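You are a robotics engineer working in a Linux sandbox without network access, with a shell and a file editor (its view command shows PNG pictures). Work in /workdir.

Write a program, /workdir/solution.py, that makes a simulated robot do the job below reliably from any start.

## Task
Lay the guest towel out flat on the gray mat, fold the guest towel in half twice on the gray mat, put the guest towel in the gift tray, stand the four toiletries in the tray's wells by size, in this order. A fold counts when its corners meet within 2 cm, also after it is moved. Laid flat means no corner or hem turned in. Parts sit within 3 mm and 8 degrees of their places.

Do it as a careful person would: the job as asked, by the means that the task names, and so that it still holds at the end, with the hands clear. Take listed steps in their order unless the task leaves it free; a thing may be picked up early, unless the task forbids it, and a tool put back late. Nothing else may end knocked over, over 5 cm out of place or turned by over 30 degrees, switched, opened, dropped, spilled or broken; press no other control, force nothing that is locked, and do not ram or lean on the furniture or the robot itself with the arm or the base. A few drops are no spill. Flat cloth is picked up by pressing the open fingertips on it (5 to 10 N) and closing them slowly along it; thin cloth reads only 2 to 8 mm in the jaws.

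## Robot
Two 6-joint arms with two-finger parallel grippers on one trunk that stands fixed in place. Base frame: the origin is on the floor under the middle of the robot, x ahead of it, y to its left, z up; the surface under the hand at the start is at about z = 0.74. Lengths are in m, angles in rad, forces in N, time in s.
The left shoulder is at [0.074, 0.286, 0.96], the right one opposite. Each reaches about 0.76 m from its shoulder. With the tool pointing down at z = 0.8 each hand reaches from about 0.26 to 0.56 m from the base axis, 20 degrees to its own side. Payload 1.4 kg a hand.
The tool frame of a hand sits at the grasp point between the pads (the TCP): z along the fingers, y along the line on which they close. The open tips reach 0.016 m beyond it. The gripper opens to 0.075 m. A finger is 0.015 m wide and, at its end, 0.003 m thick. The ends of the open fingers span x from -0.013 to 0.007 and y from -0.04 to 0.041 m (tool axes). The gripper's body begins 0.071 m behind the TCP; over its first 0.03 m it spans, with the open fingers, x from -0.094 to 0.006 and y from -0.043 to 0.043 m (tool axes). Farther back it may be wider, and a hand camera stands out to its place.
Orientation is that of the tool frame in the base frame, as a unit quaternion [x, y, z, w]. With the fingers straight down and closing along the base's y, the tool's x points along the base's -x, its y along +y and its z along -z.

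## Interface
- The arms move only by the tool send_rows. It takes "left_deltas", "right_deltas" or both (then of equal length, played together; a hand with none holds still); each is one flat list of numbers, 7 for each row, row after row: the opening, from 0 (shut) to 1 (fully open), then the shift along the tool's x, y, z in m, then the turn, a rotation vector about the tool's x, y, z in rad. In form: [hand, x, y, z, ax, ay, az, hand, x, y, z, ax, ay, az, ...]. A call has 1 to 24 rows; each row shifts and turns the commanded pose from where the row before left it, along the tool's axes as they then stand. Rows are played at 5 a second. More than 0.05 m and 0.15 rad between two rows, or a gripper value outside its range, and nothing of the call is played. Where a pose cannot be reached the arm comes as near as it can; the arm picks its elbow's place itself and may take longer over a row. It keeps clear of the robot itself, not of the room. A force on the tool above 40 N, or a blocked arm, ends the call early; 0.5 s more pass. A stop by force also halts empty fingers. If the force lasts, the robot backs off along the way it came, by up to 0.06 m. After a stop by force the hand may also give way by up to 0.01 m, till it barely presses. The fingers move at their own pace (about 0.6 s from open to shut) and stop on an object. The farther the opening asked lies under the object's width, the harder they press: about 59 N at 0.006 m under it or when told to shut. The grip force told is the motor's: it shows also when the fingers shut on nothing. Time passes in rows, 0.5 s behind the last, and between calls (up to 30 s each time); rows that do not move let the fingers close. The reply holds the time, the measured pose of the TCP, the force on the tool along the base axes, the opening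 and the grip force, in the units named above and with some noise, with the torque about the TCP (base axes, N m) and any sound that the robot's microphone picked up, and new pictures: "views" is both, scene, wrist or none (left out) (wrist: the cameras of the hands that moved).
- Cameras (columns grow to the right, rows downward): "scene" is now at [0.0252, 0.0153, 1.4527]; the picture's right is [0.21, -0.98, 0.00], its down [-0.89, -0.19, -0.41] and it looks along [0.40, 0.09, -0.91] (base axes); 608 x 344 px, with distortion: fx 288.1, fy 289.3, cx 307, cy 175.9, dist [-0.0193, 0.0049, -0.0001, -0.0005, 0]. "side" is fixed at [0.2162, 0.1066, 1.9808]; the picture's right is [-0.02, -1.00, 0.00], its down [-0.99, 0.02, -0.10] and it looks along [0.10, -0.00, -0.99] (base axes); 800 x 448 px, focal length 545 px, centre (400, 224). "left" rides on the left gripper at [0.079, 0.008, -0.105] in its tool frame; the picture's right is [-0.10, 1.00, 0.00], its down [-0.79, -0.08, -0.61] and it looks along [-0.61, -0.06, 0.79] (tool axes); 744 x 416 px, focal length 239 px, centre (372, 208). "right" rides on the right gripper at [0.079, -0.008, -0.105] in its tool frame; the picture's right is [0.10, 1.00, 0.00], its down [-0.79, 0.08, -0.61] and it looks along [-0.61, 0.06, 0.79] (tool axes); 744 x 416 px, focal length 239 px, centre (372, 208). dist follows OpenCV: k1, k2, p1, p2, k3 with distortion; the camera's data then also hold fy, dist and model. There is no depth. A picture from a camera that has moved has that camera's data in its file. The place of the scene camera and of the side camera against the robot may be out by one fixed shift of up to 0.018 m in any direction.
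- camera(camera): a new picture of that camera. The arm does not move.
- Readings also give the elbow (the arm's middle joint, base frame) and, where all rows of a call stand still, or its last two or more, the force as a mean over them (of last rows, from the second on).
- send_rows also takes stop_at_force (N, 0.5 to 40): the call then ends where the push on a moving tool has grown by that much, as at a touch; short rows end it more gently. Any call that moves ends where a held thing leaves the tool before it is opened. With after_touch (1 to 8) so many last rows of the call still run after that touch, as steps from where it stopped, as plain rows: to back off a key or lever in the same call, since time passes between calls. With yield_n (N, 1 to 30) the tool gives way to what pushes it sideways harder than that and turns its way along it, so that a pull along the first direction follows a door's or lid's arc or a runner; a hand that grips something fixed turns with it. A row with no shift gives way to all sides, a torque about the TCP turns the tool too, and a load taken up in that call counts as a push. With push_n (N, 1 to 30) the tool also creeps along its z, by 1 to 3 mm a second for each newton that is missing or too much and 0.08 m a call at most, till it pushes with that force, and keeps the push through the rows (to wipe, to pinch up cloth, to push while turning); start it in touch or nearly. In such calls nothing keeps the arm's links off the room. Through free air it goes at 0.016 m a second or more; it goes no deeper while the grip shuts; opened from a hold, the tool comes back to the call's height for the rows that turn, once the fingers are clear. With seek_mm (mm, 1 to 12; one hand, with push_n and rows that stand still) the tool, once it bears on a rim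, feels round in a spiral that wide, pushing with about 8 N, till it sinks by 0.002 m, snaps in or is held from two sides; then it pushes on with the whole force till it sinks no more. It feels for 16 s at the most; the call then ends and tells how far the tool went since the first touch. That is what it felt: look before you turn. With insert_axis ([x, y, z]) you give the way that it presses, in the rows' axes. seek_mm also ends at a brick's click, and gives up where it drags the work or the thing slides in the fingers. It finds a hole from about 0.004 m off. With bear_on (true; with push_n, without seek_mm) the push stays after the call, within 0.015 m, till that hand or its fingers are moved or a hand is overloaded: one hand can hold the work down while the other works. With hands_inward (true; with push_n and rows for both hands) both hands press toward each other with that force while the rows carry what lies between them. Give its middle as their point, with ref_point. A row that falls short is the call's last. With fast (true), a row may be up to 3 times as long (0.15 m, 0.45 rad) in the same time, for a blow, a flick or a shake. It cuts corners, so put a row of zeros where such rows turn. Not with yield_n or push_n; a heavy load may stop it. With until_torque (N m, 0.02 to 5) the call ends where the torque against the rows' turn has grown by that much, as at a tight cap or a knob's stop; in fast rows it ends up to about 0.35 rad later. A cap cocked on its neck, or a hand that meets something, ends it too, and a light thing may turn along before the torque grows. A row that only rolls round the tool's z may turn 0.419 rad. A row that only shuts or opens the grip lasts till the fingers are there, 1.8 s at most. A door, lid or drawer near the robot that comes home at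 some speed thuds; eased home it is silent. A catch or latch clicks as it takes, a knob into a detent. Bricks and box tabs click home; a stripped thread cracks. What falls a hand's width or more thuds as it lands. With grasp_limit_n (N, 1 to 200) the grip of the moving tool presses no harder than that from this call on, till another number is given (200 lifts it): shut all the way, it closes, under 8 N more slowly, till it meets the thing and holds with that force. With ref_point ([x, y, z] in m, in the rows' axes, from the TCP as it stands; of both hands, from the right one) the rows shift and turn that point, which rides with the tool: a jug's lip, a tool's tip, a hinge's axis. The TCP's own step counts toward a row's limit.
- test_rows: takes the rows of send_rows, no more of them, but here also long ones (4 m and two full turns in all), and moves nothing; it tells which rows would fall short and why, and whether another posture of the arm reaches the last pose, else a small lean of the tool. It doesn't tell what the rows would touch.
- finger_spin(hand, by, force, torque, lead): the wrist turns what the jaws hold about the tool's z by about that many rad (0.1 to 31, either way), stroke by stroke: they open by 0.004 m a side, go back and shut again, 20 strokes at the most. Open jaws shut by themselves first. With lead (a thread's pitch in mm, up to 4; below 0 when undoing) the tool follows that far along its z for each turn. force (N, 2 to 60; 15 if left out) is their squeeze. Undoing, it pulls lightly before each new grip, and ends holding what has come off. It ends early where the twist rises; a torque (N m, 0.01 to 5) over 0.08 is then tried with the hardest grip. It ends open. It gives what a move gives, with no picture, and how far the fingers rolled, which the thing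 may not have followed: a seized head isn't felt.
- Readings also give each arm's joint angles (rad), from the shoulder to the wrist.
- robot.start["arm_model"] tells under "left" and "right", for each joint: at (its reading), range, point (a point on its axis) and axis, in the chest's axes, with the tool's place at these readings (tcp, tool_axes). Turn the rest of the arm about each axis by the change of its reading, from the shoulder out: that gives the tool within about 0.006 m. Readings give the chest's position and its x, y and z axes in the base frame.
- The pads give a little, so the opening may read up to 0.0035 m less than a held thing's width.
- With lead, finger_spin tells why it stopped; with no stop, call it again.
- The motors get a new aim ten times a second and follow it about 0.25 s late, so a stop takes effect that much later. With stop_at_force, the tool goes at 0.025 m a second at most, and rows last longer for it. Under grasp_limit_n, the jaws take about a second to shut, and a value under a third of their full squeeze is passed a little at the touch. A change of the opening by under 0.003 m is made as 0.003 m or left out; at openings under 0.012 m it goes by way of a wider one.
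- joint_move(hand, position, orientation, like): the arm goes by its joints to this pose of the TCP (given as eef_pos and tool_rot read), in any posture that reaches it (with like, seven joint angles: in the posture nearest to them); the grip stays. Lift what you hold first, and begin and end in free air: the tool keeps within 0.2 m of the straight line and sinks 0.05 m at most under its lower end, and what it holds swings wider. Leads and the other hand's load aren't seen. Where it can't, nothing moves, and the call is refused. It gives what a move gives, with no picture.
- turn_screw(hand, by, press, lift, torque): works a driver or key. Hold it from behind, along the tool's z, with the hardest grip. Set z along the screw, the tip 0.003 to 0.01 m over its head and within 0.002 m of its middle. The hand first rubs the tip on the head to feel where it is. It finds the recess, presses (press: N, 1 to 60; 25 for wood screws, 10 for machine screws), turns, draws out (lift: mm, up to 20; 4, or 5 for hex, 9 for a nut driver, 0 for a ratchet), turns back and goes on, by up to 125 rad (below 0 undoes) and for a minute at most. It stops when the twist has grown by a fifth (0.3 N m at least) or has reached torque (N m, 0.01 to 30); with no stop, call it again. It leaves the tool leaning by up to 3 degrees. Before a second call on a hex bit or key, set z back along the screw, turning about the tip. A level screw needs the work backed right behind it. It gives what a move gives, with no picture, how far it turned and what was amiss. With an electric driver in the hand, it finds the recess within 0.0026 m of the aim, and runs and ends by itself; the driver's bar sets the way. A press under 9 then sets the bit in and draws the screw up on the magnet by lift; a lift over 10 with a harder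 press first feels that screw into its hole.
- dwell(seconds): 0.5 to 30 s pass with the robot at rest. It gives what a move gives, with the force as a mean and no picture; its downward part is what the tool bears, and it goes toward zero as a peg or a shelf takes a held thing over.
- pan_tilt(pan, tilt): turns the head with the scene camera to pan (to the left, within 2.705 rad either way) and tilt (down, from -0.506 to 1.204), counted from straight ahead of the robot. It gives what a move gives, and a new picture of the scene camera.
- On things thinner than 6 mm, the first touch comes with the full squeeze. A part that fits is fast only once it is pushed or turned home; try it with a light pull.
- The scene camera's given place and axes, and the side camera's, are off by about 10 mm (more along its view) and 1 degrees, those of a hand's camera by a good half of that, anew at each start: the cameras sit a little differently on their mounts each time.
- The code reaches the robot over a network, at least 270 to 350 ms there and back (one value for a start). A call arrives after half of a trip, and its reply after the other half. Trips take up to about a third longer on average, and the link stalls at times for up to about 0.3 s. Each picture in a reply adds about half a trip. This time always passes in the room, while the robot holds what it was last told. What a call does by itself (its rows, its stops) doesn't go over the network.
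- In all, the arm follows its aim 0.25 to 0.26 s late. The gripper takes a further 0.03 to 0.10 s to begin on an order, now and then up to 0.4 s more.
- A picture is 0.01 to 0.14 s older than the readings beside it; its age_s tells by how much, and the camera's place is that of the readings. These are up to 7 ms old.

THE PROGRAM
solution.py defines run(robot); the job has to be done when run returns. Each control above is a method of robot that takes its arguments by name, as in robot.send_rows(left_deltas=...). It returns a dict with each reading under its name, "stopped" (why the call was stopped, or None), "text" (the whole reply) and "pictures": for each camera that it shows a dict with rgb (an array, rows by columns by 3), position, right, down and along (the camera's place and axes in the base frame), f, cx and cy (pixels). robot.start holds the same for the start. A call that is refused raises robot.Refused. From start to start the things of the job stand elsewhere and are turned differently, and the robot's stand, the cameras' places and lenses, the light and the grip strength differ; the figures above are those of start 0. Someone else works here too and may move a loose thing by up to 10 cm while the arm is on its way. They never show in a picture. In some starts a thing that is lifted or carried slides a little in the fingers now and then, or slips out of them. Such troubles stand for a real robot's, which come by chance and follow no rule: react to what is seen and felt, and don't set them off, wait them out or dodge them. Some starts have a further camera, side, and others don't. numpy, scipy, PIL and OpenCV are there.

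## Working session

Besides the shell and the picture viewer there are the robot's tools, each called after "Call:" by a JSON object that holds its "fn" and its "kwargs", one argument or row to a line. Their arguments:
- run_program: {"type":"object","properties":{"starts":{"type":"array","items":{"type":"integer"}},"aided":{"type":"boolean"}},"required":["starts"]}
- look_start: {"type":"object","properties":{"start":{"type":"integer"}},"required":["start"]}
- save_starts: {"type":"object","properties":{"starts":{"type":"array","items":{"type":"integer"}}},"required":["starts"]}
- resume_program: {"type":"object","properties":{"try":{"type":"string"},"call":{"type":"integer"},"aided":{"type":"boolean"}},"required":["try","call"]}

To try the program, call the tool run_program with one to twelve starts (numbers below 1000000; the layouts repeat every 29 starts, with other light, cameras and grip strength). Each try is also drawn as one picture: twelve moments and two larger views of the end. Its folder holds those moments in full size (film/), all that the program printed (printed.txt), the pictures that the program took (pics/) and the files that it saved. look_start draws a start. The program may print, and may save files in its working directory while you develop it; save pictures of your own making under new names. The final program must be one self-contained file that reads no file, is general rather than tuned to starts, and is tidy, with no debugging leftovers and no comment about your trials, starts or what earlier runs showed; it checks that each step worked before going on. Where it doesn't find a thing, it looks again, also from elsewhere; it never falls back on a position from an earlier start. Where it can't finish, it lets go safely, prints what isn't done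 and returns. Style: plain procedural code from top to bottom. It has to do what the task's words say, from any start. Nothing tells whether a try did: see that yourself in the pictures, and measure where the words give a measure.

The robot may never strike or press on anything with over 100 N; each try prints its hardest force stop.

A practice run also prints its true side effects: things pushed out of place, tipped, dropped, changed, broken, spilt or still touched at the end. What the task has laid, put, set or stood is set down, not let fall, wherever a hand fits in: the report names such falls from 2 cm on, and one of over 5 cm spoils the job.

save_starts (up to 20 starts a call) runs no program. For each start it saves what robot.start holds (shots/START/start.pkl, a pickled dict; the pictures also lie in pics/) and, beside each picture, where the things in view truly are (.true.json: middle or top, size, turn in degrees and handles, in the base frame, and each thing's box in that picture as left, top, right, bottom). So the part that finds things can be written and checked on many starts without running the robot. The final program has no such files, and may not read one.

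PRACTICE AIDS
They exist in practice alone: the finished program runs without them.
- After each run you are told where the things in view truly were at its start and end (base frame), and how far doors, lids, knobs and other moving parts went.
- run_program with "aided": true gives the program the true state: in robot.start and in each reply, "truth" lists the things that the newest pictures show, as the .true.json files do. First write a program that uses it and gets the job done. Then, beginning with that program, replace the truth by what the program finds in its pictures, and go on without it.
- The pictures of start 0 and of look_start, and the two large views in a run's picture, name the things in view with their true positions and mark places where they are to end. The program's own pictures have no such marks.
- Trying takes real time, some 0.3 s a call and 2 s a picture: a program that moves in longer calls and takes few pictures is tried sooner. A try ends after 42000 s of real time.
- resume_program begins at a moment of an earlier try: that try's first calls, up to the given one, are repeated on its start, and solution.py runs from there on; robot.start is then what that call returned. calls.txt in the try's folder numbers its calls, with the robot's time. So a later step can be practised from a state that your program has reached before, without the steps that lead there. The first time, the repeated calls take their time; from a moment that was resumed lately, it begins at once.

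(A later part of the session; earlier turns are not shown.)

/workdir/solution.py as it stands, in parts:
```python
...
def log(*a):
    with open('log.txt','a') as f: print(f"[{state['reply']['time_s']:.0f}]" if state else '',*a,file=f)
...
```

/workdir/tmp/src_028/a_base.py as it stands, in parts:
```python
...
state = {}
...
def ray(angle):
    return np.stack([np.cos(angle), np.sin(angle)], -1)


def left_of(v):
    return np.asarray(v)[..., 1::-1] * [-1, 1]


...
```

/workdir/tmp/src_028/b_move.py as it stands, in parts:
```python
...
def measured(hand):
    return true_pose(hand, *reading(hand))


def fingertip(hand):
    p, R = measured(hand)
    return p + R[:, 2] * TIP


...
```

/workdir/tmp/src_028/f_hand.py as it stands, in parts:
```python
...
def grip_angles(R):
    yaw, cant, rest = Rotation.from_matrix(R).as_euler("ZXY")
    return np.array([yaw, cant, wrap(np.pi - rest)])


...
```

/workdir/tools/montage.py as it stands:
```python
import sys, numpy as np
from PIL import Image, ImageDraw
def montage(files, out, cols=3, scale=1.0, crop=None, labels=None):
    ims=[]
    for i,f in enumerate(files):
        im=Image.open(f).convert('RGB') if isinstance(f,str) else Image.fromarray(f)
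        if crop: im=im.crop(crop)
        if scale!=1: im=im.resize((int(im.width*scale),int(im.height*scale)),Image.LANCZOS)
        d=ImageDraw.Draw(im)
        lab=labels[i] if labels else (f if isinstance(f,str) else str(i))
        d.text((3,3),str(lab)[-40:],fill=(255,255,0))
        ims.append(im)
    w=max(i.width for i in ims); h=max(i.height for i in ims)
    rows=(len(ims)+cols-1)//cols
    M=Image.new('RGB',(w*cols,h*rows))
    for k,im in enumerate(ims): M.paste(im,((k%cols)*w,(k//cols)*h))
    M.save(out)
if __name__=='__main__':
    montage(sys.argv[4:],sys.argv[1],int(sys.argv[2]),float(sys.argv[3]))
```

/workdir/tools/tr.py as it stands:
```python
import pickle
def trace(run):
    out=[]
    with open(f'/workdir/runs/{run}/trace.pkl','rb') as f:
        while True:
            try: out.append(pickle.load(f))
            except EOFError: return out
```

```bash
cd /workdir && cat > tmp/old.py <<'E'
import sys,re,glob,numpy as np
for d in sorted(glob.glob(f'/workdir/runs/{sys.argv[1]}_*')):
    out=[]; order=None; w=''
    for l in open(d+'/log.txt'):
        if l.startswith('  #'): continue
        if re.match(r"\[\d+\] \{",l): out.append(l.strip()[4:200])
        m=re.match(r'\[(\d+)\] closed \w+ \[.*?\] ([\d.]+)',l)
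        if m: w+=' w%.1f'%(1000*float(m[2]))
        if 'FLAT' in l: w=''
        m=re.match(r'\[(\d+)\] (fold1|fold2|moved|after \w+|carried|tray\w*) TOWEL (\[\[.*?\]\]) open \S+ top (\S+)',l)
        if not m: continue
        c=np.array(eval(m[3]))*100
        if m[2]=='fold1':
            y=np.argsort(c[:,1]); R=y[:2][np.argsort(c[y[:2],2])]; L=y[2:][np.argsort(c[y[2:],2])]; order=[L[0],L[1],R[1],R[0]]; c=c[order]
            out.append('   fold1 L(%+.1f %+.1f) R(%+.1f %+.1f)'%(*(c[1]-c[0])[:2],*(c[2]-c[3])[:2])+w); w=''; continue
        if order is None: continue
        c=c[order]; o=(c-c[0])[:,:2]; D=np.linalg.norm(o[:,None]-o,axis=-1)
        out.append('   %3s %-10s x %+.1f %+.1f %+.1f  y %+.1f %+.1f %+.1f  z %s span %.1f top %.1f'%(m[1],m[2],*o[1:,0],*o[1:,1],np.round(c[:,2]-c[:,2].min(),1),D.max(),float(m[4])*100-74.1)+w); w=''
    if len(out)>1: print(d[-9:],*[o+'\n' for o in out],end='')
E
python3 tmp/old.py 019; python3 tmp/old.py 025 | cut -c1-170; sed -n '/^def middle_fold/,/^def run/p' runs/019_start41/solution.py | head -90
```

```text
_start111 {'wide': 0.045, 'depth1': 0.05, 'glide': 0.012, 'from2': 0.05, 'from3': 0.05, 'depth2': 0.052, 'high2': 0.06, 'cant': 0.6, 'short2': 0.0, 'carry': ('nip', 'crease')}
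    fold1 L(-0.9 +1.5) R(+2.0 +1.9) w8.3 w6.1
    274 fold2      x -0.9 -2.3 -3.8  y +1.5 +3.5 +1.3  z [0.  0.8 0.8 1.5] span 4.2 top 3.5 w6.9
    314 moved      x -1.6 -3.3 -2.2  y -0.7 -2.3 -2.7  z [0.  0.1 0.  2.6] span 4.0 top 5.8 w16.8
_start118 {'wide': 0.045, 'depth1': 0.043, 'glide': 0.0, 'from2': 0.06, 'from3': 0.05, 'depth2': 0.052, 'high2': 0.06, 'cant': 0.6, 'short2': 0.0, 'carry': ('clamp', 'nip')}
    fold1 L(-0.1 -0.6) R(+0.3 +0.1) w5.4 w4.8
    237 fold2      x +0.7 +3.6 +2.2  y +0.3 -3.6 -1.8  z [0.1 1.1 0.  0.3] span 5.1 top 3.4 w8.6
    293 moved      x -6.7 -4.4 -1.0  y -1.0 -1.7 -2.0  z [1.8 2.8 0.  1.8] span 6.8 top 7.5 w11.5
_start149 {'wide': 0.045, 'depth1': 0.05, 'glide': 0.0, 'from2': 0.045, 'from3': 0.05, 'depth2': 0.052, 'high2': 0.06, 'cant': 0.6, 'short2': 0.0, 'carry': ('nip', 'clamp')}
    fold1 L(-0.3 -0.5) R(+0.1 +0.4) w4.5 w8.0
    240 fold2      x +0.0 +2.1 -0.8  y -2.4 -4.5 -1.1  z [0.5 2.8 0.  0.1] span 5.0 top 4.0 w8.3
    287 moved      x +0.3 +1.6 -0.3  y +1.5 -0.7 -3.0  z [0.  3.5 0.4 0. ] span 4.5 top 6.8 w40.6
_start191 {'wide': 0.045, 'depth1': 0.043, 'glide': 0.012, 'from2': 0.05, 'from3': 0.05, 'depth2': 0.052, 'high2': 0.06, 'cant': 0.6, 'short2': 0.0, 'carry': ('crease', 'clamp')}
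    fold1 L(-0.3 +0.8) R(+2.6 +1.6) w7.0 w6.6
    204 fold2      x -0.1 -0.5 -3.0  y +0.9 +1.7 +0.5  z [0.  0.4 1.4 3.3] span 3.0 top 4.4 w7.4
    244 moved      x -1.3 -1.6 -2.6  y +0.9 +1.9 +0.0  z [0.  0.5 1.3 2.4] span 2.6 top 4.6 w10.9
    288 moved      x +1.7 +1.4 -1.0  y +0.6 +0.6 +1.7  z [0.  1.5 2.5 2.9] span 2.9 top 6.4 w9.7
_start209 {'wide': 0.045, 'depth1': 0.05, 'glide': 0.0, 'from2': 0.06, 'from3': 0.05, 'depth2': 0.052, 'high2': 0.06, 'cant': 0.6, 'short2': 0.0, 'carry': ('nip', 'crease')}
    fold1 L(+0.5 -0.3) R(-1.1 -1.2) w7.4 w10.0
    243 fold2      x +0.4 +2.5 -0.1  y -0.2 -5.8 -0.9  z [0.5 1.7 0.  0. ] span 6.3 top 3.2 w7.7
    288 moved      x -0.3 -1.1 -0.6  y +0.4 +1.0 -0.9  z [1.8 3.  0.  1.3] span 2.0 top 6.7 w15.4
_start275 {'wide': 0.045, 'depth1': 0.05, 'glide': 0.012, 'from2': 0.05, 'from3': 0.05, 'depth2': 0.052, 'high2': 0.06, 'cant': 0.6, 'short2': 0.0, 'carry': ('nip', 'clamp')}
    fold1 L(-2.5 +0.5) R(-0.9 -0.3) w6.5 w4.0
    234 fold2      x -1.9 -2.3 -1.3  y +0.4 +1.1 -1.1  z [0.  0.6 1.1 2. ] span 2.5 top 4.2 w9.0
    273 moved      x -1.7 -1.7 -0.2  y +2.2 +2.4 +0.4  z [0.  0.3 0.8 1.4] span 2.9 top 4.0 w15.1
    316 moved      x +2.7 +2.7 +1.8  y -0.9 -1.9 -4.1  z [0.  0.  0.3 2.8] span 4.5 top 5.5 w10.4
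_start309 {'wide': 0.045, 'depth1': 0.043, 'glide': 0.0, 'from2': 0.06, 'from3': 0.05, 'depth2': 0.052, 'high2': 0.06, 'cant': 0.6, 'short2': 0.0, 'carry': ('crease', 'clamp')}
    fold1 L(-3.4 -0.1) R(+1.0 +0.4) w4.2 w6.8
    231 fold2      x -1.5 +2.9 -0.8  y +0.3 -2.0 +2.6  z [0.6 1.6 0.  0. ] span 5.9 top 4.0 w8.0
    268 moved      x +0.6 +5.1 -2.4  y -0.7 -0.5 +2.8  z [1.  1.9 0.1 0. ] span 8.2 top 3.8 w9.5
_start341 {'wide': 0.045, 'depth1': 0.05, 'glide': 0.0, 'from2': 0.045, 'from3': 0.05, 'depth2': 0.052, 'high2': 0.06, 'cant': 0.6, 'short2': 0.0, 'carry': ('nip', 'crease')}
    fold1 L(-0.3 -0.1) R(+0.6 -0.1) w7.6 w6.2
    273 fold2      x +0.1 +2.6 +0.0  y +0.6 -3.5 -0.9  z [0.5 1.3 0.  0.1] span 4.8 top 3.4 w9.4
    321 moved      x -1.0 +2.3 +1.5  y +0.5 +2.7 +0.1  z [0.  0.  0.9 0. ] span 4.0 top 5.6 w40.3
_start369 {'wide': 0.045, 'depth1': 0.043, 'glide': 0.012, 'from2': 0.05, 'from3': 0.05, 'depth2': 0.052, 'high2': 0.06, 'cant': 0.6, 'short2': 0.0, 'carry': ('clamp', 'nip')}
    fold1 L(-8.5 +0.8) R(-6.3 +0.6) w4.8 w8.2
    291 fold2      x -9.1 -5.5 +0.5  y +0.1 -2.4 -4.9  z [0.  1.8 1.7 0.8] span 10.8 top 4.6 w12.2
9_start86 {'wide': 0.045, 'depth1': 0.043, 'glide': 0.0, 'from2': 0.045, 'from3': 0.05, 'depth2': 0.052, 'high2': 0.06, 'cant': 0.6, 'short2': 0.0, 'carry': ('crease', 'clamp')}
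    fold1 L(+0.0 -1.0) R(-1.2 -0.1) w3.6 w4.0
    224 fold2      x +1.9 -1.0 +0.1  y -1.9 -2.3 -0.6  z [0.5 1.1 0.  0. ] span 2.9 top 3.8 w8.9
    261 moved      x +3.1 +3.5 +3.9  y -2.4 -3.6 -1.8  z [1.2 1.1 0.  0.2] span 5.0 top 3.5 w8.9
    302 moved      x +2.4 +2.6 +2.5  y -0.8 -5.7 -1.2  z [0.7 4.2 0.  1.8] span 6.3 top 6.5 w13.9
start1035 {'glide': 0.015, 'from2': 0.03, 'depth2': 0.035, 'depth3': 0.045, 'drag': 0.03}
    fold1 L(-0.4 +0.9) R(+1.9 +0.9) w5.0 w5.5
    365 fold2      x -0.3 +0.8 -1.2  y +0.8 +1.3 +1.5  z [0.  0.4 1.1 2.2] span 2.0 top 4.0 w8.4
    416 after tray x +1.6 +1.2 +0.1  y -0.6 -1.6 -0.9  z [0. 0. 1. 2.] span 2.0 top 6.4 w11.2
    503 after all  x +1.6 +1.2 +0.2  y -0.6 -1.6 -0.9  z [0. 0. 1. 2.] span 2.0 top 6.4
_start747 {'glide': 0.006, 'from2': 0.04, 'depth2': 0.035, 'depth3': 0.055, 'drag': 0.03}
    fold1 L(+0.5 +0.0) R(+0.7 +0.6) w5.0 w4.4
    334 fold2      x +0.5 +0.3 +0.8  y +0.0 +0.7 -2.2  z [0.  0.6 1.3 2.9] span 2.9 top 4.3 w8.4
    385 after tray x +0.2 -1.0 -5.0  y -1.3 -3.9 -4.7  z [0.  0.5 0.4 1.9] span 6.9 top 6.8 w14.4
    506 after all  x +0.2 -1.0 -5.0  y -1.3 -3.9 -4.7  z [0.  0.5 0.4 1.9] span 6.9 top 6.8
_start841 {'glide': 0.015, 'from2': 0.03, 'depth2': 0.035, 'depth3': 0.055, 'drag': 0.03}
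    fold1 L(-1.8 +0.1) R(-0.5 +0.6) w4.8 w2.7
    304 fold2      x -1.5 +0.1 +1.3  y +0.3 +0.0 -2.4  z [0.  0.7 0.6 0.8] span 3.9 top 3.6 w4.8
    357 after tray x +0.4 -0.3 -3.1  y +1.2 +0.8 -1.2  z [0.2 0.  0.3 0.8] span 4.2 top 5.1 w14.6
    476 after all  x +0.4 -0.3 -3.1  y +1.2 +0.8 -1.2  z [0.2 0.  0.3 0.8] span 4.2 top 5.1
_start999 {'glide': 0.006, 'from2': 0.03, 'depth2': 0.035, 'depth3': 0.045, 'drag': 0.01}
    fold1 L(+0.1 -0.3) R(+0.1 +0.0) w5.1 w5.1
    287 fold2      x +0.1 -0.5 +0.3  y -0.2 +0.5 -1.4  z [0.  0.8 1.6 2.4] span 2.1 top 4.0 w8.5
    338 after tray x -0.2 +0.0 -2.6  y +0.3 -0.5 -2.0  z [0.  0.6 1.3 1.9] span 3.3 top 5.3 w15.6
    484 after all  x -0.2 +0.0 -2.6  y +0.3 -0.5 -2.0  z [0.  0.6 1.3 1.9] span 3.3 top 5.3
def middle_fold(rim):
    """Lift the strip by its middle, so that both halves hang together, and lay them down."""
    corners = corners_of(rim)
    near_left, near_right, far_right, far_left = corners
    along = unit(far_left + near_left - far_right - near_right)
    grip = nip((far_left + far_right) / 2 + left_of(along) * V["from2"], along, 1, 0.06, 2)
    if not take("left", grip, rim):
        return False
    hang = LONG / 2 - 0.028
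    end = landing(grip["spot"] - along * 0.11 + left_of(along) * 0.02, along, 1, 0.035, 4)
    log("fold2", steady_tilt("left", end, lambda grip: laying(grip, hang, 0.04)))
    if not carry({"left": [hover(grip, 0.0, z, 0.0) for z in (0.1, 0.21, 0.21)]}, 0.03, DEV_BOTH):
        return False
    tw("lifted2")
    track = laying(end, hang, 0.04)
    if not carry({"left": track[:1] * 4}, 0.03) or not carry({"left": track}, 0.022):
        return False
    set_down({"left": end})
    return True


def move_to_tray(rim, how, tray=True):
    """Take all four layers by their open end, and lay the towel into the tray."""
    corners = corners_of(rim)
    near_left, near_right, far_right, far_left = corners
    inward = unit(far_right + near_right - far_left - near_left)
    edge_at = far_left + unit(near_left - far_left) * V["from3"]
    grip = nip(edge_at + inward * 0.05, inward, -1, JAW, 4) if how == "nip" else clamp(edge_at, inward, -1, 0.058, 4, play=0.15)
    if how == "crease":
        inward = -inward
        grip = clamp((far_right + near_right) / 2, inward, 1, 0.055, 4, play=0.15)
    side = grip["side"]
    to_middle = in_frame(corners.mean(0), np.append(grip["spot"], heading(inward)))
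    hang, options = LONG / 2 - 0.06, []
    for lie in state["tray"][2] + np.array([0.5, -0.5]) * np.pi if tray else [heading(inward)]:
        middle = from_frame([(STRIP - TRAY_HALF[0] + WALL) / 2, 0.0], state["tray"]) if tray else corners.mean(0)
        spot, floor = from_frame(-to_middle + [0.005, 0], np.append(middle, lie)), FLOOR if tray else MAT_TOP
        end = nip(spot, ray(lie), side, JAW, 4, floor) if how == "nip" else landing(spot - ray(lie) * grip["depth"], ray(lie), side, grip["depth"], 4, floor, 0.1)
        options.append((steady_tilt("left", end, lambda grip: laying(grip, hang, 0.01)), end))
    log("into", how, [(round(c, 2), l["turn"], l["spot"]) for c, l in options])
    end = min(options, key=lambda option: option[0])[1]
    if not take("left", grip, rim):
        return False
    lean = 0.3 if how == "nip" else 0.6
    lift = [hover(grip, *stop) for stop in ((0.005, 0.04, lean), (0.04, 0.1, 0.7 * lean), (0.09, 0.16, 0.2), (0.11, 0.22, 0.0))]
    if not carry({"left": lift}, 0.03, DEV_BOTH):
        return False
    tw("lifted4")
    track = laying(end, hang, 0.01)
    start, first, (top, wish) = aimed_tip("left"), aimed_angles("left"), track[0]
    last = unwound("left", top, wish)
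    if tray and not carry({"left": [(start + (at(top, 0.98) - start) * t, first + (last - first) * t) for t in (0.25, 0.5, 0.75, 1)]}, 0.04):
        return False
    if not carry({"left": track[:1] * 4}, 0.03) or not carry({"left": track}, 0.022):
        return False
    set_down({"left": end})
    return True

# ---- DEV
import os, pickle, time as _time
np.set_printoptions(precision=4,suppress=True,linewidth=200)
def startno(): return int(os.getcwd().split('start')[-1].split('_')[0])
def log(*a):
    with open('log.txt','a') as f: print(f"[{state['reply']['time_s']:.0f}]" if state else '',*a,file=f)
class Spy:
    def __init__(s,robot):
        os.makedirs('pics',exist_ok=True); s.r=robot; s.start=robot.start; s.Refused=robot.Refused; s.seen=set(os.listdir('pics')); s.n=0; s.t0=_time.time(); s.truth=robot.start.get('truth'); s.known={}; s.note(s.truth)
        s.rec('start',{},robot.start,sorted(f for f in s.seen if f.endswith('png')))
    def note(s,t):
        for th in (t if isinstance(t,list) else t['things']) if t else []:
            if 'centre' in th: s.known[th['name']]=th
    def rec(s,name,kw,r,files):
        d={k:v for k,v in r.items() if k!='pictures'}
        d['pictures']={c:{k:v for k,v in p.items() if k!='rgb'} for c,p in (r.get('pictures') or {}).items()}
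        with open('trace.pkl','ab') as f: pickle.dump(dict(n=s.n,call=name,kw=kw,reply=d,files=files,real=_time.time()-s.t0,aim=dict(state.get('aim',{})),mount=dict(state.get('mount',{})),st={k:state.get(k) for k in ('error','head','cast','mat','mount','tray','solids','things')}),f)
    def __getattr__(s,name):
        fn=getattr(s.r,name)
        def call(**kw):
            r=fn(**kw); s.n+=1
            now=set(os.listdir('pics')); files=sorted(f for f in now-s.seen if f.endswith('png')); s.seen=now
            s.rec(name,kw,r,files)
            if r.get('truth'): s.truth=r['truth']; s.note(s.truth)
            hs=[h for h in HANDS if h+'_deltas' in kw]
            with open('log.txt','a') as f:
                print(f"  #{s.n} t={r.get('time_s')} real={_time.time()-s.t0:.0f} {name}",{k:(len(v)//7 if 'deltas' in k else v) for k,v in kw.items()},
                  *[f"{h[0]} {r[h+'_eef_pos']} F{r[h+'_ft_force']} w{r[h+'_grip_width']} g{r[h+'_finger_force']}" for h in hs if h+'_eef_pos' in r],(r.get('stopped') or '')[:90],['NOTE '+l[:170] for l in r['text'].split('\n') if 'out of reach' in l or 'leant' in l or 'sound' in l or 'thud' in l] or '',files,file=f)
            return r
        return call
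def true_thing(name): return state['robot'].known.get(name)
def tw(tag=''):
```

```bash
cd /workdir && python3 tmp/old.py 026 | cut -c1-190 | head -70; grep -n "aside\|hem" runs/026_start1047/solution.py | sed -n 1,12p | cut -c1-200
```

```text
start1047 {'glide': 0.016, 'inset': 0.011, 'brush2': 0.04, 'from2': 0.03, 'depth2': 0.035, 'slope2': 0.1, 'slope4': 0.05, 'drag': 0.01, 'brush3': 0.04, 'hows': (('end', 0.01, 0.05, -1), ('he
    fold1 L(-0.9 +0.9) R(+0.7 +1.3) w3.6 w3.7
start1108 {'glide': 0.016, 'inset': 0.011, 'brush2': 0.04, 'from2': 0.03, 'depth2': 0.035, 'slope2': 0.1, 'slope4': -0.06, 'drag': 0.01, 'brush3': 0.04, 'hows': (('end', 0.025, 0.05, -1), ('
    fold1 L(-1.2 +0.6) R(+1.1 +1.2) w4.3 w4.3
start1175 {'glide': 0.016, 'inset': 0.02, 'brush2': 0.04, 'from2': 0.03, 'depth2': 0.035, 'slope2': 0.05, 'slope4': -0.16, 'drag': 0.01, 'brush3': 0.04, 'hows': (('end', 0.01, 0.05, -1), ('h
    fold1 L(-0.7 +1.2) R(+1.7 +0.7) w3.6 w5.3
    350 fold2      x -0.8 +0.3 +0.3  y +0.8 +0.5 -1.9  z [0.  0.5 1.1 2.2] span 2.9 top 4.7 w6.0
    415 after mend1 x -1.1 +0.8 +3.3  y +0.5 -2.0 -1.6  z [0.  0.6 0.5 2.3] span 4.9 top 4.0 w2.0 w6.5
start1201 {'glide': 0.016, 'inset': 0.011, 'brush2': None, 'from2': 0.03, 'depth2': 0.035, 'slope2': 0.05, 'slope4': -0.16, 'drag': 0.01, 'brush3': 0.04, 'hows': (('hem', 0.035, 0.045, 1), (
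    fold1 L(-2.8 +0.6) R(-1.2 +1.6) w5.5 w4.7
start1226 {'glide': 0.016, 'inset': 0.011, 'brush2': 0.04, 'from2': 0.03, 'depth2': 0.035, 'slope2': 0.05, 'slope4': 0.05, 'drag': 0.01, 'brush3': 0.0, 'hows': (('end', 0.025, 0.05, -1), ('h
    fold1 L(-1.6 +0.7) R(+0.9 +0.8) w3.0 w2.6
start1265 {'glide': 0.016, 'inset': 0.02, 'brush2': None, 'from2': 0.03, 'depth2': 0.035, 'slope2': 0.05, 'slope4': 0.05, 'drag': 0.01, 'brush3': 0.0, 'hows': (('hem', 0.0, 0.045, 1), ('end'
    fold1 L(-1.1 -0.1) R(+1.0 +1.0) w4.3 w4.0
    355 fold2      x -0.9 -0.2 +0.4  y +0.4 +0.3 -2.1  z [0.  0.6 1.1 2.3] span 2.8 top 4.3 w4.0 w5.0
    398 after mend1 x -1.1 +0.1 +1.3  y +0.5 +0.3 -1.5  z [0.  0.6 1.2 2.7] span 3.1 top 3.6 w6.1
start1329 {'glide': 0.016, 'inset': 0.011, 'brush2': None, 'from2': 0.03, 'depth2': 0.035, 'slope2': 0.0, 'slope4': -0.06, 'drag': 0.01, 'brush3': 0.0, 'hows': (('hem', 0.035, 0.045, 1), ('e
    fold1 L(-0.7 +1.3) R(+1.7 +1.7) w5.0 w4.0
    401 fold2      x -1.0 +0.6 -1.3  y +1.1 +1.7 +0.7  z [0.  0.2 0.7 3. ] span 2.1 top 3.9 w6.7
    442 after mend1 x -1.1 -1.0 +0.4  y +1.2 +1.3 +1.1  z [0.  0.1 0.7 3.8] span 1.6 top 4.0 w6.3
start1359 {'glide': 0.016, 'inset': 0.02, 'brush2': 0.04, 'from2': 0.03, 'depth2': 0.035, 'slope2': 0.0, 'slope4': -0.16, 'drag': 0.01, 'brush3': 0.0, 'hows': (('end', 0.025, 0.05, -1), ('he
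    fold1 L(-0.6 +0.6) R(+0.7 +0.5) w3.6 w2.9
    280 fold2      x -0.5 +0.2 +0.5  y +0.3 +0.5 -2.0  z [0.  0.6 1.3 2.5] span 2.5 top 4.9 w4.7
    318 after mend1 x -0.5 +0.2 -0.1  y +0.4 +0.6 -1.2  z [0.  0.6 1.3 2.5] span 1.8 top 3.7 w2.9
    356 after mend1 x -0.5 +0.1 +0.7  y +0.4 +0.4 -1.1  z [0.  0.6 1.2 1.5] span 1.9 top 3.5 w3.6
    398 after end  x +0.2 +0.4 +0.9  y -1.3 +0.1 -0.4  z [0.  0.6 1.4 1.4] span 1.4 top 4.1 w8.6
start1391 {'glide': 0.016, 'inset': 0.011, 'brush2': None, 'from2': 0.03, 'depth2': 0.035, 'slope2': 0.0, 'slope4': -0.16, 'drag': 0.01, 'brush3': 0.0, 'hows': (('hem', 0.0, 0.045, 1), ('end
    fold1 L(-1.4 +0.8) R(+0.2 +1.3) w4.1 w4.3
    356 fold2      x -1.0 +0.4 +0.5  y +1.1 +0.7 -1.8  z [0.  0.6 1.1 1.5] span 3.3 top 4.0 w2.3 w2.3 w7.8
    391 after mend1 x -0.8 -0.7 +0.6  y +0.5 +0.8 -1.8  z [0.  0.8 1.4 1.3] span 2.9 top 4.3 w2.3
267:    """A picture with its camera's data, as the robot tells them."""
901:    """The rim's pointed places: where, their angle, and which way the rim runs on from them and back."""
971:    hem = a[(np.abs(b - b[tip] + 0.025) < 0.017) & (np.abs(a - a[tip]) < 0.012)]
973:    return guess + ahead * np.median(hem) + outward * np.median(side) if min(len(hem), len(side)) > 3 else None
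1040:    """Let the fingertips sink till they bear on what is under them."""
1132:    """From their poise: pin the held edges, let them unroll, brush over them so far, and lift the hands off."""
1152:    """From their poise: lower the held edges with the fingers aslant, open them a little, and draw them out from under the cloth."""
1169:    """Trail whatever cloth the hands hold down onto the mat, and open them."""
1186:def hem_clamp(place, hand):
1191:    """Where the flat towel lies best for both hands: the middle of its near hem, and the heading across it."""
1198:            far = turned_over(hem_clamp(place, "right"), from_frame([SHORT / 2 + 0.022, -LONG / 2], place), -left_of(ray(mat[2])), INSET + 0.01, DEPTH)
1199:            cost = fit_turn("right", hem_clamp(place, "right")) + fit_turn("right", far)
```

```bash
cd /workdir && cat tools/lib0.py | head -30; cat > tools/c4.py <<'E'
# c4.py RUN : the four corners relative to the fingertips through each 4-layer carry (cm): out (toward open end) / hemward / up
import sys,re,glob,numpy as np
sys.path.insert(0,'/workdir/tools')
from tr import trace
from lib0 import *
for d in sorted(glob.glob(f'/workdir/runs/{sys.argv[1]}_*')):
    T={e['n']:e for e in trace(d.split('/')[-1])}; order=None; way=-1 if "'way': -1" in open(d+'/log.txt').read() else 1; n=0; hand=None
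    for l in open(d+'/log.txt'):
        if l.startswith('  #'): n=int(l.split()[0][1:]); continue
        m=re.match(r'\[\d+\] carry (\w+) (-?1) ',l)
        if m: hand,side=m[1],int(m[2]); print(d[-4:],l.strip()[:110])
        m=re.match(r'\[(\d+)\] ([\w ]+?) TOWEL (\[\[.*?\]\]) open',l)
        if not m: continue
        c=np.array(eval(m[3]))
        if m[2]=='fold1':
            y=np.argsort(c[:,1]); R=y[:2][np.argsort(c[y[:2],2])]; L=y[2:][np.argsort(c[y[2:],2])]; order=[L[0],L[1],R[1],R[0]][::way]
        if hand and m[2] in('nipped','over4','opened','after tray','after mat'):
            e=T[n]
            if not m[2].startswith('after'):
                state['error']=e['st']['error']; state['reply']=e['reply']; tip=fingertip(hand); yaw=grip_angles(measured(hand)[1])[0]
            inward=ray(yaw+side*np.pi/2); out=-inward; hem=-way*left_of(out)
            o=(c[order]-tip)*100
            print('     %-10s'%m[2],' | '.join('%+.1f %+.1f %+.1f'%(p[:2]@out,p[:2]@hem,p[2]) for p in o))
E
python3 tools/c4.py 028
```

```text
import numpy as np, json, os, time
from scipy.spatial.transform import Rotation as Rot
np.set_printoptions(precision=4,suppress=True,linewidth=200)
class G: pass
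S=G()
def rv(v): return Rot.from_rotvec(v).as_matrix()
def toolR(yaw=0,tilt=0,az=0):
    R=rv([0,0,yaw])@np.diag([-1.,1,-1])
    return rv(np.array([np.sin(az),-np.cos(az),0])*tilt)@R
def pose(r,h): return np.array(r[h+'_eef_pos']),Rot.from_quat(r[h+'_tool_rot']).as_matrix()
def init(robot):
    S.robot=robot;S.last=robot.start
    S.cmd={h:pose(robot.start,h) for h in('left','right')}
    S.open={h:min(1,robot.start[h+'_grip_width']/0.075) for h in('left','right')}
def rows_to(h,way,step=0.04,rstep=0.12):
    p,R=S.cmd[h];o=S.open[h];rows=[]
    for w in way:
        p1=p if w[0] is None else np.array(w[0],float);R1=R if w[1] is None else w[1]
        o1=w[2] if len(w)>2 and w[2] is not None else o
        ang=Rot.from_matrix(R.T@R1).as_rotvec()
        n=max(1,int(np.ceil(max(np.linalg.norm(p1-p)/step,np.linalg.norm(ang)/rstep))))
        if len(w)>3: n=max(n,w[3])
        for k in range(n):
            Rk=R@rv(ang*k/n)
            rows.append([o+(o1-o)*(k+1)/n,*(Rk.T@(p1-p)/n),*(ang/n)])
        p,R,o=p1,R1,o1
    return rows,(p,R),o
def rep(r,h,tag=''):
    p,R=pose(r,h)
    print(tag,'t',r['time_s'],h,'pos',p,'err',np.round((p-S.cmd[h][0])*1000,1),'rerr',np.round(np.degrees(Rot.from_matrix(R@S.cmd[h][1].T).as_rotvec()),1),'F',r[h+'_ft_force'],'w',r[h+'_grip_width'],r[h+'_finger_force'],r['stopped'],flush=True)
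1743 [293] carry right -1 [2.6894 0.     0.    ] [1.6226 0.     0.    ] [ 0.4589 -0.011   3.1934]Traceback (most recent call last):
  File "/workdir/tools/c4.py", line 20, in <module>
    state['error']=e['st']['error']; state['reply']=e['reply']; tip=fingertip(hand); yaw=grip_angles(measured(hand)[1])[0]
    ^^^^^
NameError: name 'state' is not defined
```

```bash
cd /workdir && cat tools/env.py | head -30; sed -i 's/^from lib0 import \*/from env import */' tools/c4.py; python3 tools/c4.py 028
```

```text
import sys,os,glob,pickle,json,numpy as np
sys.path.insert(0,'/workdir/tools')
from PIL import Image
from montage import montage
import viz
def load_src(*names,g=None):
    for n in names: exec(compile(open(f'/workdir/src/{n}.py').read(),n,'exec'),g)
def trace(run):
    out=[]
    with open(f'/workdir/runs/{run}/trace.pkl','rb') as f:
        while True:
            try: out.append(pickle.load(f))
            except EOFError: break
    return out
def full_reply(run,e):
    r=dict(e['reply']); r['pictures']={c:dict(p) for c,p in r['pictures'].items()}
    for c in list(r['pictures']):
        f=[x for x in e['files'] if x.endswith(f'_{c}.png')]
        if f: r['pictures'][c]['rgb']=np.array(Image.open(f'/workdir/runs/{run}/pics/{f[-1]}').convert('RGB')); r['pictures'][c]['file']=f[-1]
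        else: del r['pictures'][c]
    return r
def things(reply):
    t=reply.get('truth') or []
    return {th['name']+('_top' if 'top' in th else ''):th for th in (t if isinstance(t,list) else t['things'])}
np.set_printoptions(precision=4,suppress=True,linewidth=200)
def draw_edges(g,view,rows,window=3,im=None):
    import cv2
    im=view['rgb'].copy() if im is None else im
    px,n,off,w,inv=g['find_edges'](view,rows,window)
    for p,o,ww,i in zip(px,off,w,inv):
1743 [293] carry right -1 [2.6894 0.     0.    ] [1.6226 0.     0.    ] [ 0.4589 -0.011   3.1934]Traceback (most recent call last):
  File "/workdir/tools/c4.py", line 20, in <module>
    state['error']=e['st']['error']; state['reply']=e['reply']; tip=fingertip(hand); yaw=grip_angles(measured(hand)[1])[0]
    ^^^^^
NameError: name 'state' is not defined
```

```bash
cd /workdir && sed -i "s/^from env import \*/from env import *\nload_src('a_base','b_move','c_see','d_survey','e_tray','f_hand',g=globals())/" tools/c4.py; python3 tools/c4.py 028
```

```text
1743 [293] carry right -1 [2.6894 0.     0.    ] [1.6226 0.     0.    ] [ 0.4589 -0.011   3.1934]
     nipped     +0.9 +3.7 +0.1 | +1.0 +3.2 +1.3 | +1.0 +5.7 +1.8 | -0.9 +4.2 +2.1
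     over4      +1.1 +2.4 +1.0 | +0.7 +2.1 +1.7 | +0.2 +4.7 +2.4 | -1.1 +3.1 +2.5
     opened     -0.5 +3.6 -1.6 | +0.2 +2.8 -0.6 | -0.3 +4.5 -0.7 | -4.1 +3.9 +0.6
     after tray -0.5 +3.6 -1.6 | +0.4 +2.8 -1.0 | -0.0 +4.4 -1.2 | -2.7 +3.8 +0.8
1743 [345] carry right -1 [1.6092 0.     0.    ] [1.6226 0.1    0.    ] [ 0.4508 -0.0114  3.1934]
     nipped     +1.6 +1.4 +0.6 | +1.0 +1.0 +1.5 | +1.5 +4.0 +2.5 | -0.9 +3.0 +1.6
     over4      +1.6 +1.9 +1.3 | +0.9 +1.5 +2.2 | +0.7 +4.6 +2.8 | -1.0 +3.1 +1.5
     opened     +0.5 +3.4 -1.4 | +1.4 +2.1 -1.0 | +0.8 +3.9 -0.1 | -4.6 +3.2 +1.0
     after tray +0.5 +3.4 -1.4 | +1.9 +1.9 -1.0 | +1.6 +3.4 -0.9 | -0.7 +3.3 +0.4
1791 [265] carry right -1 [2.6934 0.     0.    ] [1.571 0.2   0.   ] [ 0.5387 -0.0535  3.1418]
     nipped     +0.6 +4.3 +0.5 | +0.2 +4.2 +1.4 | -1.0 +6.1 +2.5 | -1.3 +4.3 +2.0
     over4      +1.9 +2.8 -0.1 | +0.7 +3.4 +0.6 | -1.2 +5.6 +0.9 | -1.6 +3.6 +1.6
     opened     +0.9 +3.2 -1.1 | +1.4 +3.0 -0.3 | +0.1 +5.1 -0.7 | -1.3 +3.6 +1.3
     after tray +1.0 +4.6 -2.2 | +3.4 +3.7 -2.2 | +3.0 +4.9 -1.8 | +3.2 +3.2 -0.6
1791 [314] carry right -1 [1.7359 0.     0.    ] [1.571 0.1   0.   ] [ 0.5316 -0.0535  3.1418]
     nipped     +1.5 +2.5 -0.4 | +1.1 +1.3 -0.1 | +1.9 +2.3 +0.5 | +0.9 +2.2 +3.4
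     over4      +0.5 +3.1 -0.0 | +0.6 +1.6 +0.1 | +1.4 +2.8 +0.3 | +1.1 +3.0 +3.8
     opened     +0.4 +3.1 -0.4 | +0.6 +1.7 -1.3 | +1.3 +3.1 -0.5 | +1.8 +2.5 +2.8
     after tray +1.8 +4.1 -2.4 | +6.4 +2.5 -2.4 | +2.4 +25.1 -3.9 | +3.6 +25.2 -2.8
1819 [294] carry left 1 [-0.1072  0.15    0.    ] [-1.8073  0.1     0.    ] [0.5313 0.071  2.9051]
     nipped     +1.3 +3.4 -0.7 | +2.1 +3.6 +0.5 | +1.4 +5.1 +2.7 | +0.1 +4.2 +2.4
     over4      +1.0 +3.3 -2.3 | +2.1 +3.9 -0.9 | +1.2 +5.0 +1.4 | -0.1 +4.5 +1.2
     opened     +2.1 +2.6 -1.8 | +2.6 +3.4 -0.4 | +1.7 +4.5 +1.8 | +0.4 +4.5 +1.6
     after tray +12.7 +3.6 -2.1 | +14.7 -4.8 -3.6 | -1.5 -3.6 +1.3 | -1.4 -3.1 +0.8
1866 [279] carry left 1 [-0.0161  0.      0.    ] [-0.0441  0.25    0.    ] [0.5042 0.0688 4.6683]
     nipped     +1.7 +4.0 -0.5 | +1.9 +3.8 +0.4 | +1.3 +3.6 +3.1 | +0.6 +4.6 +2.3
     over4      +1.0 +3.5 -0.3 | +1.0 +3.1 +1.0 | -0.4 +2.3 +3.5 | -0.7 +3.6 +2.6
     opened     +1.4 +3.3 +0.3 | +1.2 +2.7 +1.4 | -0.6 +1.8 +3.7 | -0.9 +3.1 +3.1
     after tray -58.7 -17.0 -2.5 | -55.6 -17.1 -2.5 | -64.4 -37.8 -2.1 | -65.8 -38.6 -2.8
1886 [253] carry left 1 [-0.0384  0.      0.    ] [-1.5759  0.1     0.    ] [0.4083 0.0481 3.1365]
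     nipped     +2.4 +4.1 -0.7 | +2.3 +3.6 -0.1 | +2.4 +5.2 +2.1 | +1.6 +4.5 +2.4
     over4      +2.1 +3.5 +0.2 | +1.3 +3.4 +1.2 | +0.5 +6.1 +2.0 | -0.0 +4.6 +2.4
     opened     +2.5 +3.6 -1.1 | +2.4 +3.4 +0.8 | +2.5 +5.8 +0.1 | +1.0 +4.9 +1.9
     after tray +2.7 +4.3 -1.8 | +4.0 +4.0 -1.2 | +3.1 +5.6 -1.2 | +3.0 +4.6 +0.1
1886 [304] carry left 1 [-1.5106  0.      0.    ] [-1.5759  0.      0.    ] [0.4052 0.0481 3.1365]
     nipped     +2.0 +2.2 -0.7 | +1.0 +2.1 -0.1 | +2.5 +4.7 +1.8 | +1.9 +3.3 +2.9
     over4      +1.9 +1.9 -1.0 | +0.8 +2.2 +0.1 | +1.6 +5.0 +2.1 | +1.3 +3.3 +3.0
     opened     +2.0 +2.3 -1.2 | +1.1 +1.8 -0.3 | +2.4 +4.6 +1.7 | +1.8 +3.2 +3.0
     after tray +2.8 +4.8 -1.7 | +9.1 +4.4 -0.7 | +9.5 +6.0 +0.2 | +9.6 +5.0 +1.5
1926 [261] carry left 1 [0. 0. 0.] [-1.4473  0.1     0.    ] [0.4091 0.0437 3.265 ]
     nipped     +1.3 +3.1 -0.8 | +1.9 +3.1 +0.0 | +2.4 +4.5 +0.7 | +1.8 +3.3 +2.9
     over4      +1.9 +3.3 -1.3 | +2.1 +3.0 -0.0 | +2.3 +4.0 +0.6 | +1.4 +3.6 +3.5
     opened     +1.2 +3.1 -1.5 | +1.9 +3.0 +0.1 | +2.0 +3.7 +0.4 | -0.7 +3.7 +2.4
     after tray +1.3 +3.1 -1.5 | +4.3 +2.9 -0.7 | +4.5 +3.9 -0.5 | +2.8 +4.1 +1.8
1968 [295] carry left -1 [0.4636 0.     0.    ] [0.4262 0.1    0.    ] [0.4909 0.0374 1.997 ]
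     nipped     +1.9 +3.4 -0.7 | +2.1 +3.2 +0.0 | +2.6 +4.2 +0.3 | +0.7 +5.4 +2.3
     over4      +1.8 +3.0 -0.6 | +1.7 +3.0 +0.4 | +2.7 +4.0 +1.0 | +0.4 +5.0 +2.4
     opened     +2.1 +3.4 -1.4 | +2.6 +3.2 -0.4 | +3.5 +4.4 +0.3 | +1.9 +5.6 +1.7
     after tray +2.4 +4.1 -1.9 | +3.5 +3.9 -1.4 | +4.4 +5.0 -1.0 | +3.0 +5.6 +0.3
1968 [347] carry left -1 [0.3928 0.     0.    ] [0.4262 0.1    0.    ] [0.4905 0.0383 1.997 ]
     nipped     +2.2 +3.4 -0.8 | +2.4 +3.0 -0.5 | +3.1 +3.7 -0.3 | +1.5 +5.3 +2.4
     over4      +1.9 +2.8 -1.2 | +2.2 +2.2 -0.6 | +2.3 +3.1 -0.7 | +1.3 +4.6 +2.7
     opened     +2.1 +3.0 -1.4 | +2.5 +2.7 -0.9 | +2.9 +3.5 -0.7 | +1.9 +4.8 +2.7
     after tray +2.3 +3.8 -1.9 | +3.2 +4.2 -1.6 | +8.8 +5.6 +0.5 | +8.0 +5.5 +1.8
2000 [273] carry left 1 [0. 0. 0.] [-0.2034  0.3     0.    ] [0.4878 0.027  4.509 ]
     nipped     +1.7 +3.7 -0.6 | +1.6 +3.0 +0.5 | +2.1 +3.4 +1.6 | +1.0 +3.6 +3.2
     over4      +1.9 +3.5 +0.5 | +1.4 +2.7 +1.4 | +1.2 +2.4 +3.1 | -0.5 +2.6 +3.9
     opened     +2.3 +2.9 +0.3 | +1.5 +2.0 +1.3 | +1.5 +1.8 +2.9 | -0.4 +1.9 +3.9
     after tray -46.7 -2.1 -3.6 | -54.7 -23.0 -1.6 | -58.0 -21.8 -2.5 | -59.7 -22.7 -3.6
2048 [272] carry left 1 [-0.4266  0.      0.    ] [0.1144 0.15   0.45  ] [0.5403 0.0535 4.8268]
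     nipped     +1.7 +2.8 -0.2 | +1.2 +3.5 +0.4 | +1.0 +5.3 +0.8 | +0.5 +4.9 +1.5
     over4      +1.7 +2.5 +0.9 | +0.4 +3.1 +2.0 | -0.7 +5.2 +2.0 | -1.1 +4.3 +2.5
     opened     +1.0 +3.2 +1.1 | +0.1 +3.0 +2.1 | -1.3 +4.8 +2.0 | -1.7 +4.2 +2.2
     after tray +4.7 +5.1 -2.2 | +6.5 +3.2 -0.1 | +5.9 +3.8 -0.3 | +5.6 +3.3 +0.4
2061 [363] carry left -1 [0.029 0.15  0.   ] [4.6616 0.15   0.2   ] [0.4521 0.0029 6.2324]
     nipped     +1.2 +3.3 -1.2 | +1.8 +2.5 -0.8 | +0.2 +4.1 +0.6 | -0.7 +3.7 +1.5
     over4      +1.2 +4.0 -0.5 | +0.2 +4.9 +0.2 | -2.1 +4.2 -1.0 | -2.7 +4.0 -1.1
     opened     +1.5 +4.1 -1.7 | +0.1 +4.2 +0.4 | -0.9 +3.7 -0.3 | -3.5 +2.3 +1.0
     after tray +1.6 +4.0 -2.0 | +2.4 +3.9 -1.5 | +0.6 +3.6 -0.7 | -1.2 +3.4 +0.9
```

```bash
cd /workdir && for d in runs/028_* runs/027_*; do grep -E '\] (lies|op |packet)' $d/log.txt | cut -c1-70 | tr '\n' ';' | sed 's/  */ /g' | cut -c1-520; echo " <${d: -4}"; done | grep -v '^ <'
```

```text
[270] packet [ 0.3695 0.2004 -1.7506] [0.0946 0.0728];[278] op tray inf;[278] op slide [ 0.3451 0.2637 -2.0451];[293] packet [ 0.3474 0.2493 -2.0229] [0.0958 0.0715];[293] lies [ 0.0023 -0.0144 0.0222];[293] op tray 0.9769935246514216;[338] packet [ 0.4724 -0.0258 3.18 ] [0.1039 0.0659];[338] lies [-0.0128 0.0155] -0.013357986693073087;[345] op tray 0.8370163592883588;[385] packet [ 0.4512 -0.011 3.1648] [0.1013 0.0654];[385] lies [-0.0005 -0.0004] -0.028548890577480446;
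[243] packet [ 0.3834 0.2139 -1.6085] [0.0943 0.0712];[250] op tray 2.212387335728531;[250] op slide [ 0.3449 0.1735 -2.0391];[265] packet [ 0.3498 0.1771 -2.0189] [0.0956 0.0703];[265] lies [0.0049 0.0035 0.0202];[265] op tray 1.6900065324861528;[307] packet [ 0.5448 -0.0474 3.3067] [0.1026 0.0684];[307] lies [-0.0061 -0.0061] 0.16491266563860263;[314] op tray 1.2341159074578008;[350] packet [ 0.4664 -0.1625 2.7566] [0.0891 0.1535];[350] lies [0.0652 0.1089] -0.3851933013033113;
[271] packet [ 0.3983 0.2909 -1.8473] [0.1015 0.0718];[278] op tray 1.3992225069910282;[278] op slide [ 0.4156 0.3487 -1.5747];[294] packet [ 0.4113 0.341 -1.603 ] [0.1018 0.0732];[294] lies [-0.0044 -0.0077 -0.0283];[294] op tray 1.6093011280282026;[338] packet [0.4403 0.1182 2.8198] [0.1007 0.0974];[338] lies [ 0.0995 -0.0246] -0.08524316852649072;
[256] packet [ 0.3646 0.3656 -1.5708] [0.1 0.073];[263] op tray 1.4996970101432583;[263] op slide [ 0.3458 0.5257 -1.5737];[279] packet [ 0.3466 0.5147 -1.5869] [0.1039 0.0721];[279] lies [ 0.0008 -0.011 -0.0132];[279] op tray 1.63305533849505;[327] packet [0.2501 0.5582 4.515 ] [0.0743 0.1102];[327] lies [-0.4777 -0.2754] -0.15332255264736006;
[231] packet [ 0.3742 0.2758 -1.7762] [0.0976 0.0727];[238] op tray inf;[238] op slide [ 0.3852 0.3091 -1.5722];[253] packet [ 0.3822 0.3032 -1.6092] [0.0979 0.0734];[253] lies [-0.003 -0.0059 -0.0371];[253] op tray 0.5554832183014775;[297] packet [0.4145 0.037 3.2018] [0.101 0.0672];[297] lies [-0.0062 0.011 ] 0.06524315549510185;[304] op tray 0.2667126827988696;[348] packet [0.3615 0.0338 3.2221] [0.1056 0.0668];[348] lies [0.0437 0.0145] 0.08554591802932121;
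[238] packet [ 0.3702 0.2676 -1.7063] [0.0965 0.0729];[245] op tray inf;[245] op slide [ 0.3856 0.3418 -1.575 ];[261] packet [ 0.3834 0.3324 -1.5708] [0.0963 0.0733];[261] lies [-0.0022 -0.0094 0.0042];[261] op tray 0.5719251022528268;[306] packet [0.3957 0.036 3.1416] [0.0984 0.072 ];[306] lies [0.0143 0.0059] -0.1234541292496214;[313] op tray inf;
[273] packet [0.3796 0.5583 1.6705] [0.1048 0.0751];[280] op tray inf;[280] op slide [0.3858 0.477 2.0388];[295] packet [0.3808 0.484 2.0344] [0.0989 0.0774];[295] lies [-0.005 0.0071 -0.0044];[295] op tray 0.8844968293225278;[339] packet [0.5008 0.0327 1.9636] [0.0998 0.0755];[339] lies [-0.0084 -0.0071] -0.03340776381487931;[347] op tray 1.1542736471893906;[383] packet [0.485 0.0775 1.8581] [0.1107 0.0749];[383] lies [ 0.038 -0.0112] -0.13888731879353866;
[250] packet [ 0.3533 0.3293 -1.5935] [0.0971 0.0723];[257] op tray 1.4190273025131184;[257] op slide [ 0.3454 0.4954 -1.5725];[273] packet [ 0.3441 0.4807 -1.5708] [0.0993 0.071 ];[273] lies [-0.0014 -0.0147 0.0017];[273] op tray 1.6418603899420987;[320] packet [0.4335 0.4515 4.1162] [0.0714 0.1336];[320] lies [-0.4048 -0.139 ] -0.39284674119319973;
[398] packet [ 0.3996 0.3631 -1.8158] [0.1247 0.0667];
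[249] packet [ 0.4158 0.3456 -1.6539] [0.0967 0.0732];[255] op tray 2.0138429980860635;[255] op slide [ 0.4138 0.3777 -2.0424];[272] packet [ 0.4126 0.3679 -1.9974] [0.0987 0.0699];[272] lies [-0.0012 -0.0098 0.045 ];[272] op tray 1.884694670573815;[318] packet [0.5504 0.0272 4.7748] [0.0996 0.075 ];[318] lies [0.0272 0.0071] -0.05199021841634188;[326] op tray 41.18408127921013;
[342] packet [0.3833 0.5121 2.1294] [0.1029 0.0745];[349] op tray 1.233439621040065;[349] op slide [0.3458 0.4715 1.5672];[363] packet [0.3532 0.4776 1.5998] [0.1047 0.07 ];[363] lies [0.0074 0.0061 0.0326];[363] op tray 2.079372093200013;[411] packet [0.4526 0.0103 6.1815] [0.108 0.0659];[411] lies [0.0001 0.0075] -0.0508720125083304;[419] op tray inf;
[383] packet [0.3518 0.3477 1.5708] [0.105 0.071];[398] op mat 0.21562458726541334;[442] packet [0.3945 0.1708 2.8431] [0.1208 0.0846];[442] lies [-0.0076 -0.0136] -0.1330765915909784;
[292] packet [0.3311 0.5274 1.9316] [0.0987 0.0795];[306] op mat 0.3588858391708585;[347] packet [0.3899 0.3539 3.1728] [0.1075 0.0791];[347] lies [-0.0018 -0.0143] 0.1933436809196083;
[259] packet [0.3731 0.4699 1.6705] [0.1002 0.0702];[274] op slide [0.3731 0.4699 1.6705];[288] packet [0.3724 0.4693 1.6857] [0.1002 0.07 ];[288] lies [-0.0007 -0.0006 0.0152];[288] op mat 0.09859644284828742;[323] packet [0.3757 0.4946 1.693 ] [0.0993 0.0673];[323] lies [ 0.0248 -0.0062] 0.007318890985377191;[337] op tray 1.8787270199922044;[381] packet [ 0.4409 -0.0095 6.3387] [0.1015 0.0699];[381] lies [0.0001 0.0037] 0.003753838552686517;[394] op tray inf;[394] op mat inf;[394] op mat inf;
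[272] packet [0.4008 0.492 1.4648] [0.1031 0.0767];[287] op mat 0.7179370790215652;[330] packet [0.425 0.3022 3.0451] [0.0986 0.0704];[330] lies [0.0318 0.0008] 0.06620973629208748;[343] op tray 0.6952998045088756;[384] packet [0.5468 0.0717 2.9516] [0.1032 0.0753];[384] lies [-0.0112 -0.0058] 0.046642309721991904;[397] op tray 0.8911746309305069;[438] packet [0.5408 0.0842 2.9562] [0.1069 0.0715];[438] lies [-0.007 -0.0165] 0.05128273476340084;[452] op mat 0.48388114517609393;[495] packet [0.4804 0.2915 3.075 ] [0
[215] packet [0.3709 0.3632 1.6108] [0.0989 0.074 ];[230] op mat 0.05731674093873736;[269] packet [0.379 0.3644 1.6092] [0.0997 0.0731];[269] lies [ 0.0009 -0.0081] -0.0015361196391361354;[284] op tray 2.359394421994552;[327] packet [ 0.542 -0.0675 6.4251] [0.1019 0.0713];[327] lies [ 0.0211 -0.0164] 0.14038388020008696;[337] op tray inf;[337] op mat inf;[337] op mat inf;
[313] packet [0.4496 0.5629 1.5708] [0.107 0.075];[318] op mat inf;[318] op tray inf;[318] op tray inf;[318] op mat inf;[318] op mat inf;
[290] packet [0.3799 0.5057 1.6615] [0.1057 0.0706];[304] op slide [0.4251 0.3486 2.9841];[322] packet [0.4135 0.3524 2.9718] [0.1084 0.07 ];[322] lies [-0.0115 0.0038 -0.0123];[322] op mat 0.22737727813943248;[364] packet [0.4195 0.3606 3.1416] [0.1 0.072];[364] lies [ 0.0074 -0.011 ] 0.15752608831305404;[376] op tray 0.34802625144851795;[417] packet [0.3891 0.0497 3.2323] [0.1001 0.0692];[417] lies [ 0.0158 -0.002 ] 0.0954897823267351;[431] op tray inf;[431] op mat inf;[431] op mat inf;
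[372] packet [0.3768 0.4266 1.5708] [0.099 0.07 ];[387] op mat 0.425623766342816;[431] packet [0.3848 0.165 3.1416] [0.098 0.0706];[431] lies [ 0.0013 -0.0073] 0.16244204498974746;[441] op tray 0.9066431179948402;[483] packet [ 0.4178 -0.0754 3.1416] [0.101 0.073];[483] lies [-0.0071 0. ] 0.004630204954845674;[496] op tray 0.283409477977463;[536] packet [ 0.4115 -0.0767 3.1583] [0.1041 0.0715];[536] lies [-0.0038 0.0014] 0.021295324547207173;
[275] packet [0.3576 0.5388 1.7021] [0.1081 0.074 ];[289] op mat 1.1129352942601278;[331] packet [0.3745 0.3701 1.4464] [0.1017 0.0732];[331] lies [0.0061 0.0109] -0.12129164273072313;[346] op tray 1.1939516054339512;[389] packet [0.5147 0.0487 1.5994] [0.1011 0.0766];[389] lies [-0.0097 -0.0095] 0.07211531564629592;[402] op tray 1.445127825624202;[444] packet [0.5136 0.0542 1.6476] [0.1022 0.0746];[444] lies [-0.0036 -0.0082] 0.12032387642426157;[457] op mat 0.33148050407333707;[500] packet [0.3482 0.427 1.5708] [
[274] packet [0.3673 0.4274 1.5708] [0.111 0.069];[289] op mat 0.3969591885407381;[332] packet [0.4129 0.3835 2.8041] [0.1072 0.0734];[332] lies [ 0.0141 -0.013 ] -0.18171618240094078;
[379] packet [0.4012 0.4158 1.4601] [0.1096 0.0718];[394] op slide [0.4524 0.207 2.9825];[415] packet [0.4371 0.2216 2.9442] [0.1034 0.0706];[415] lies [-0.0153 0.0146 -0.0383];[415] op mat 0.30884112529516944;[454] packet [0.4424 0.232 3.1416] [0.1 0.073];[454] lies [ 0.0138 -0.0231] 0.15909272009103992;
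```

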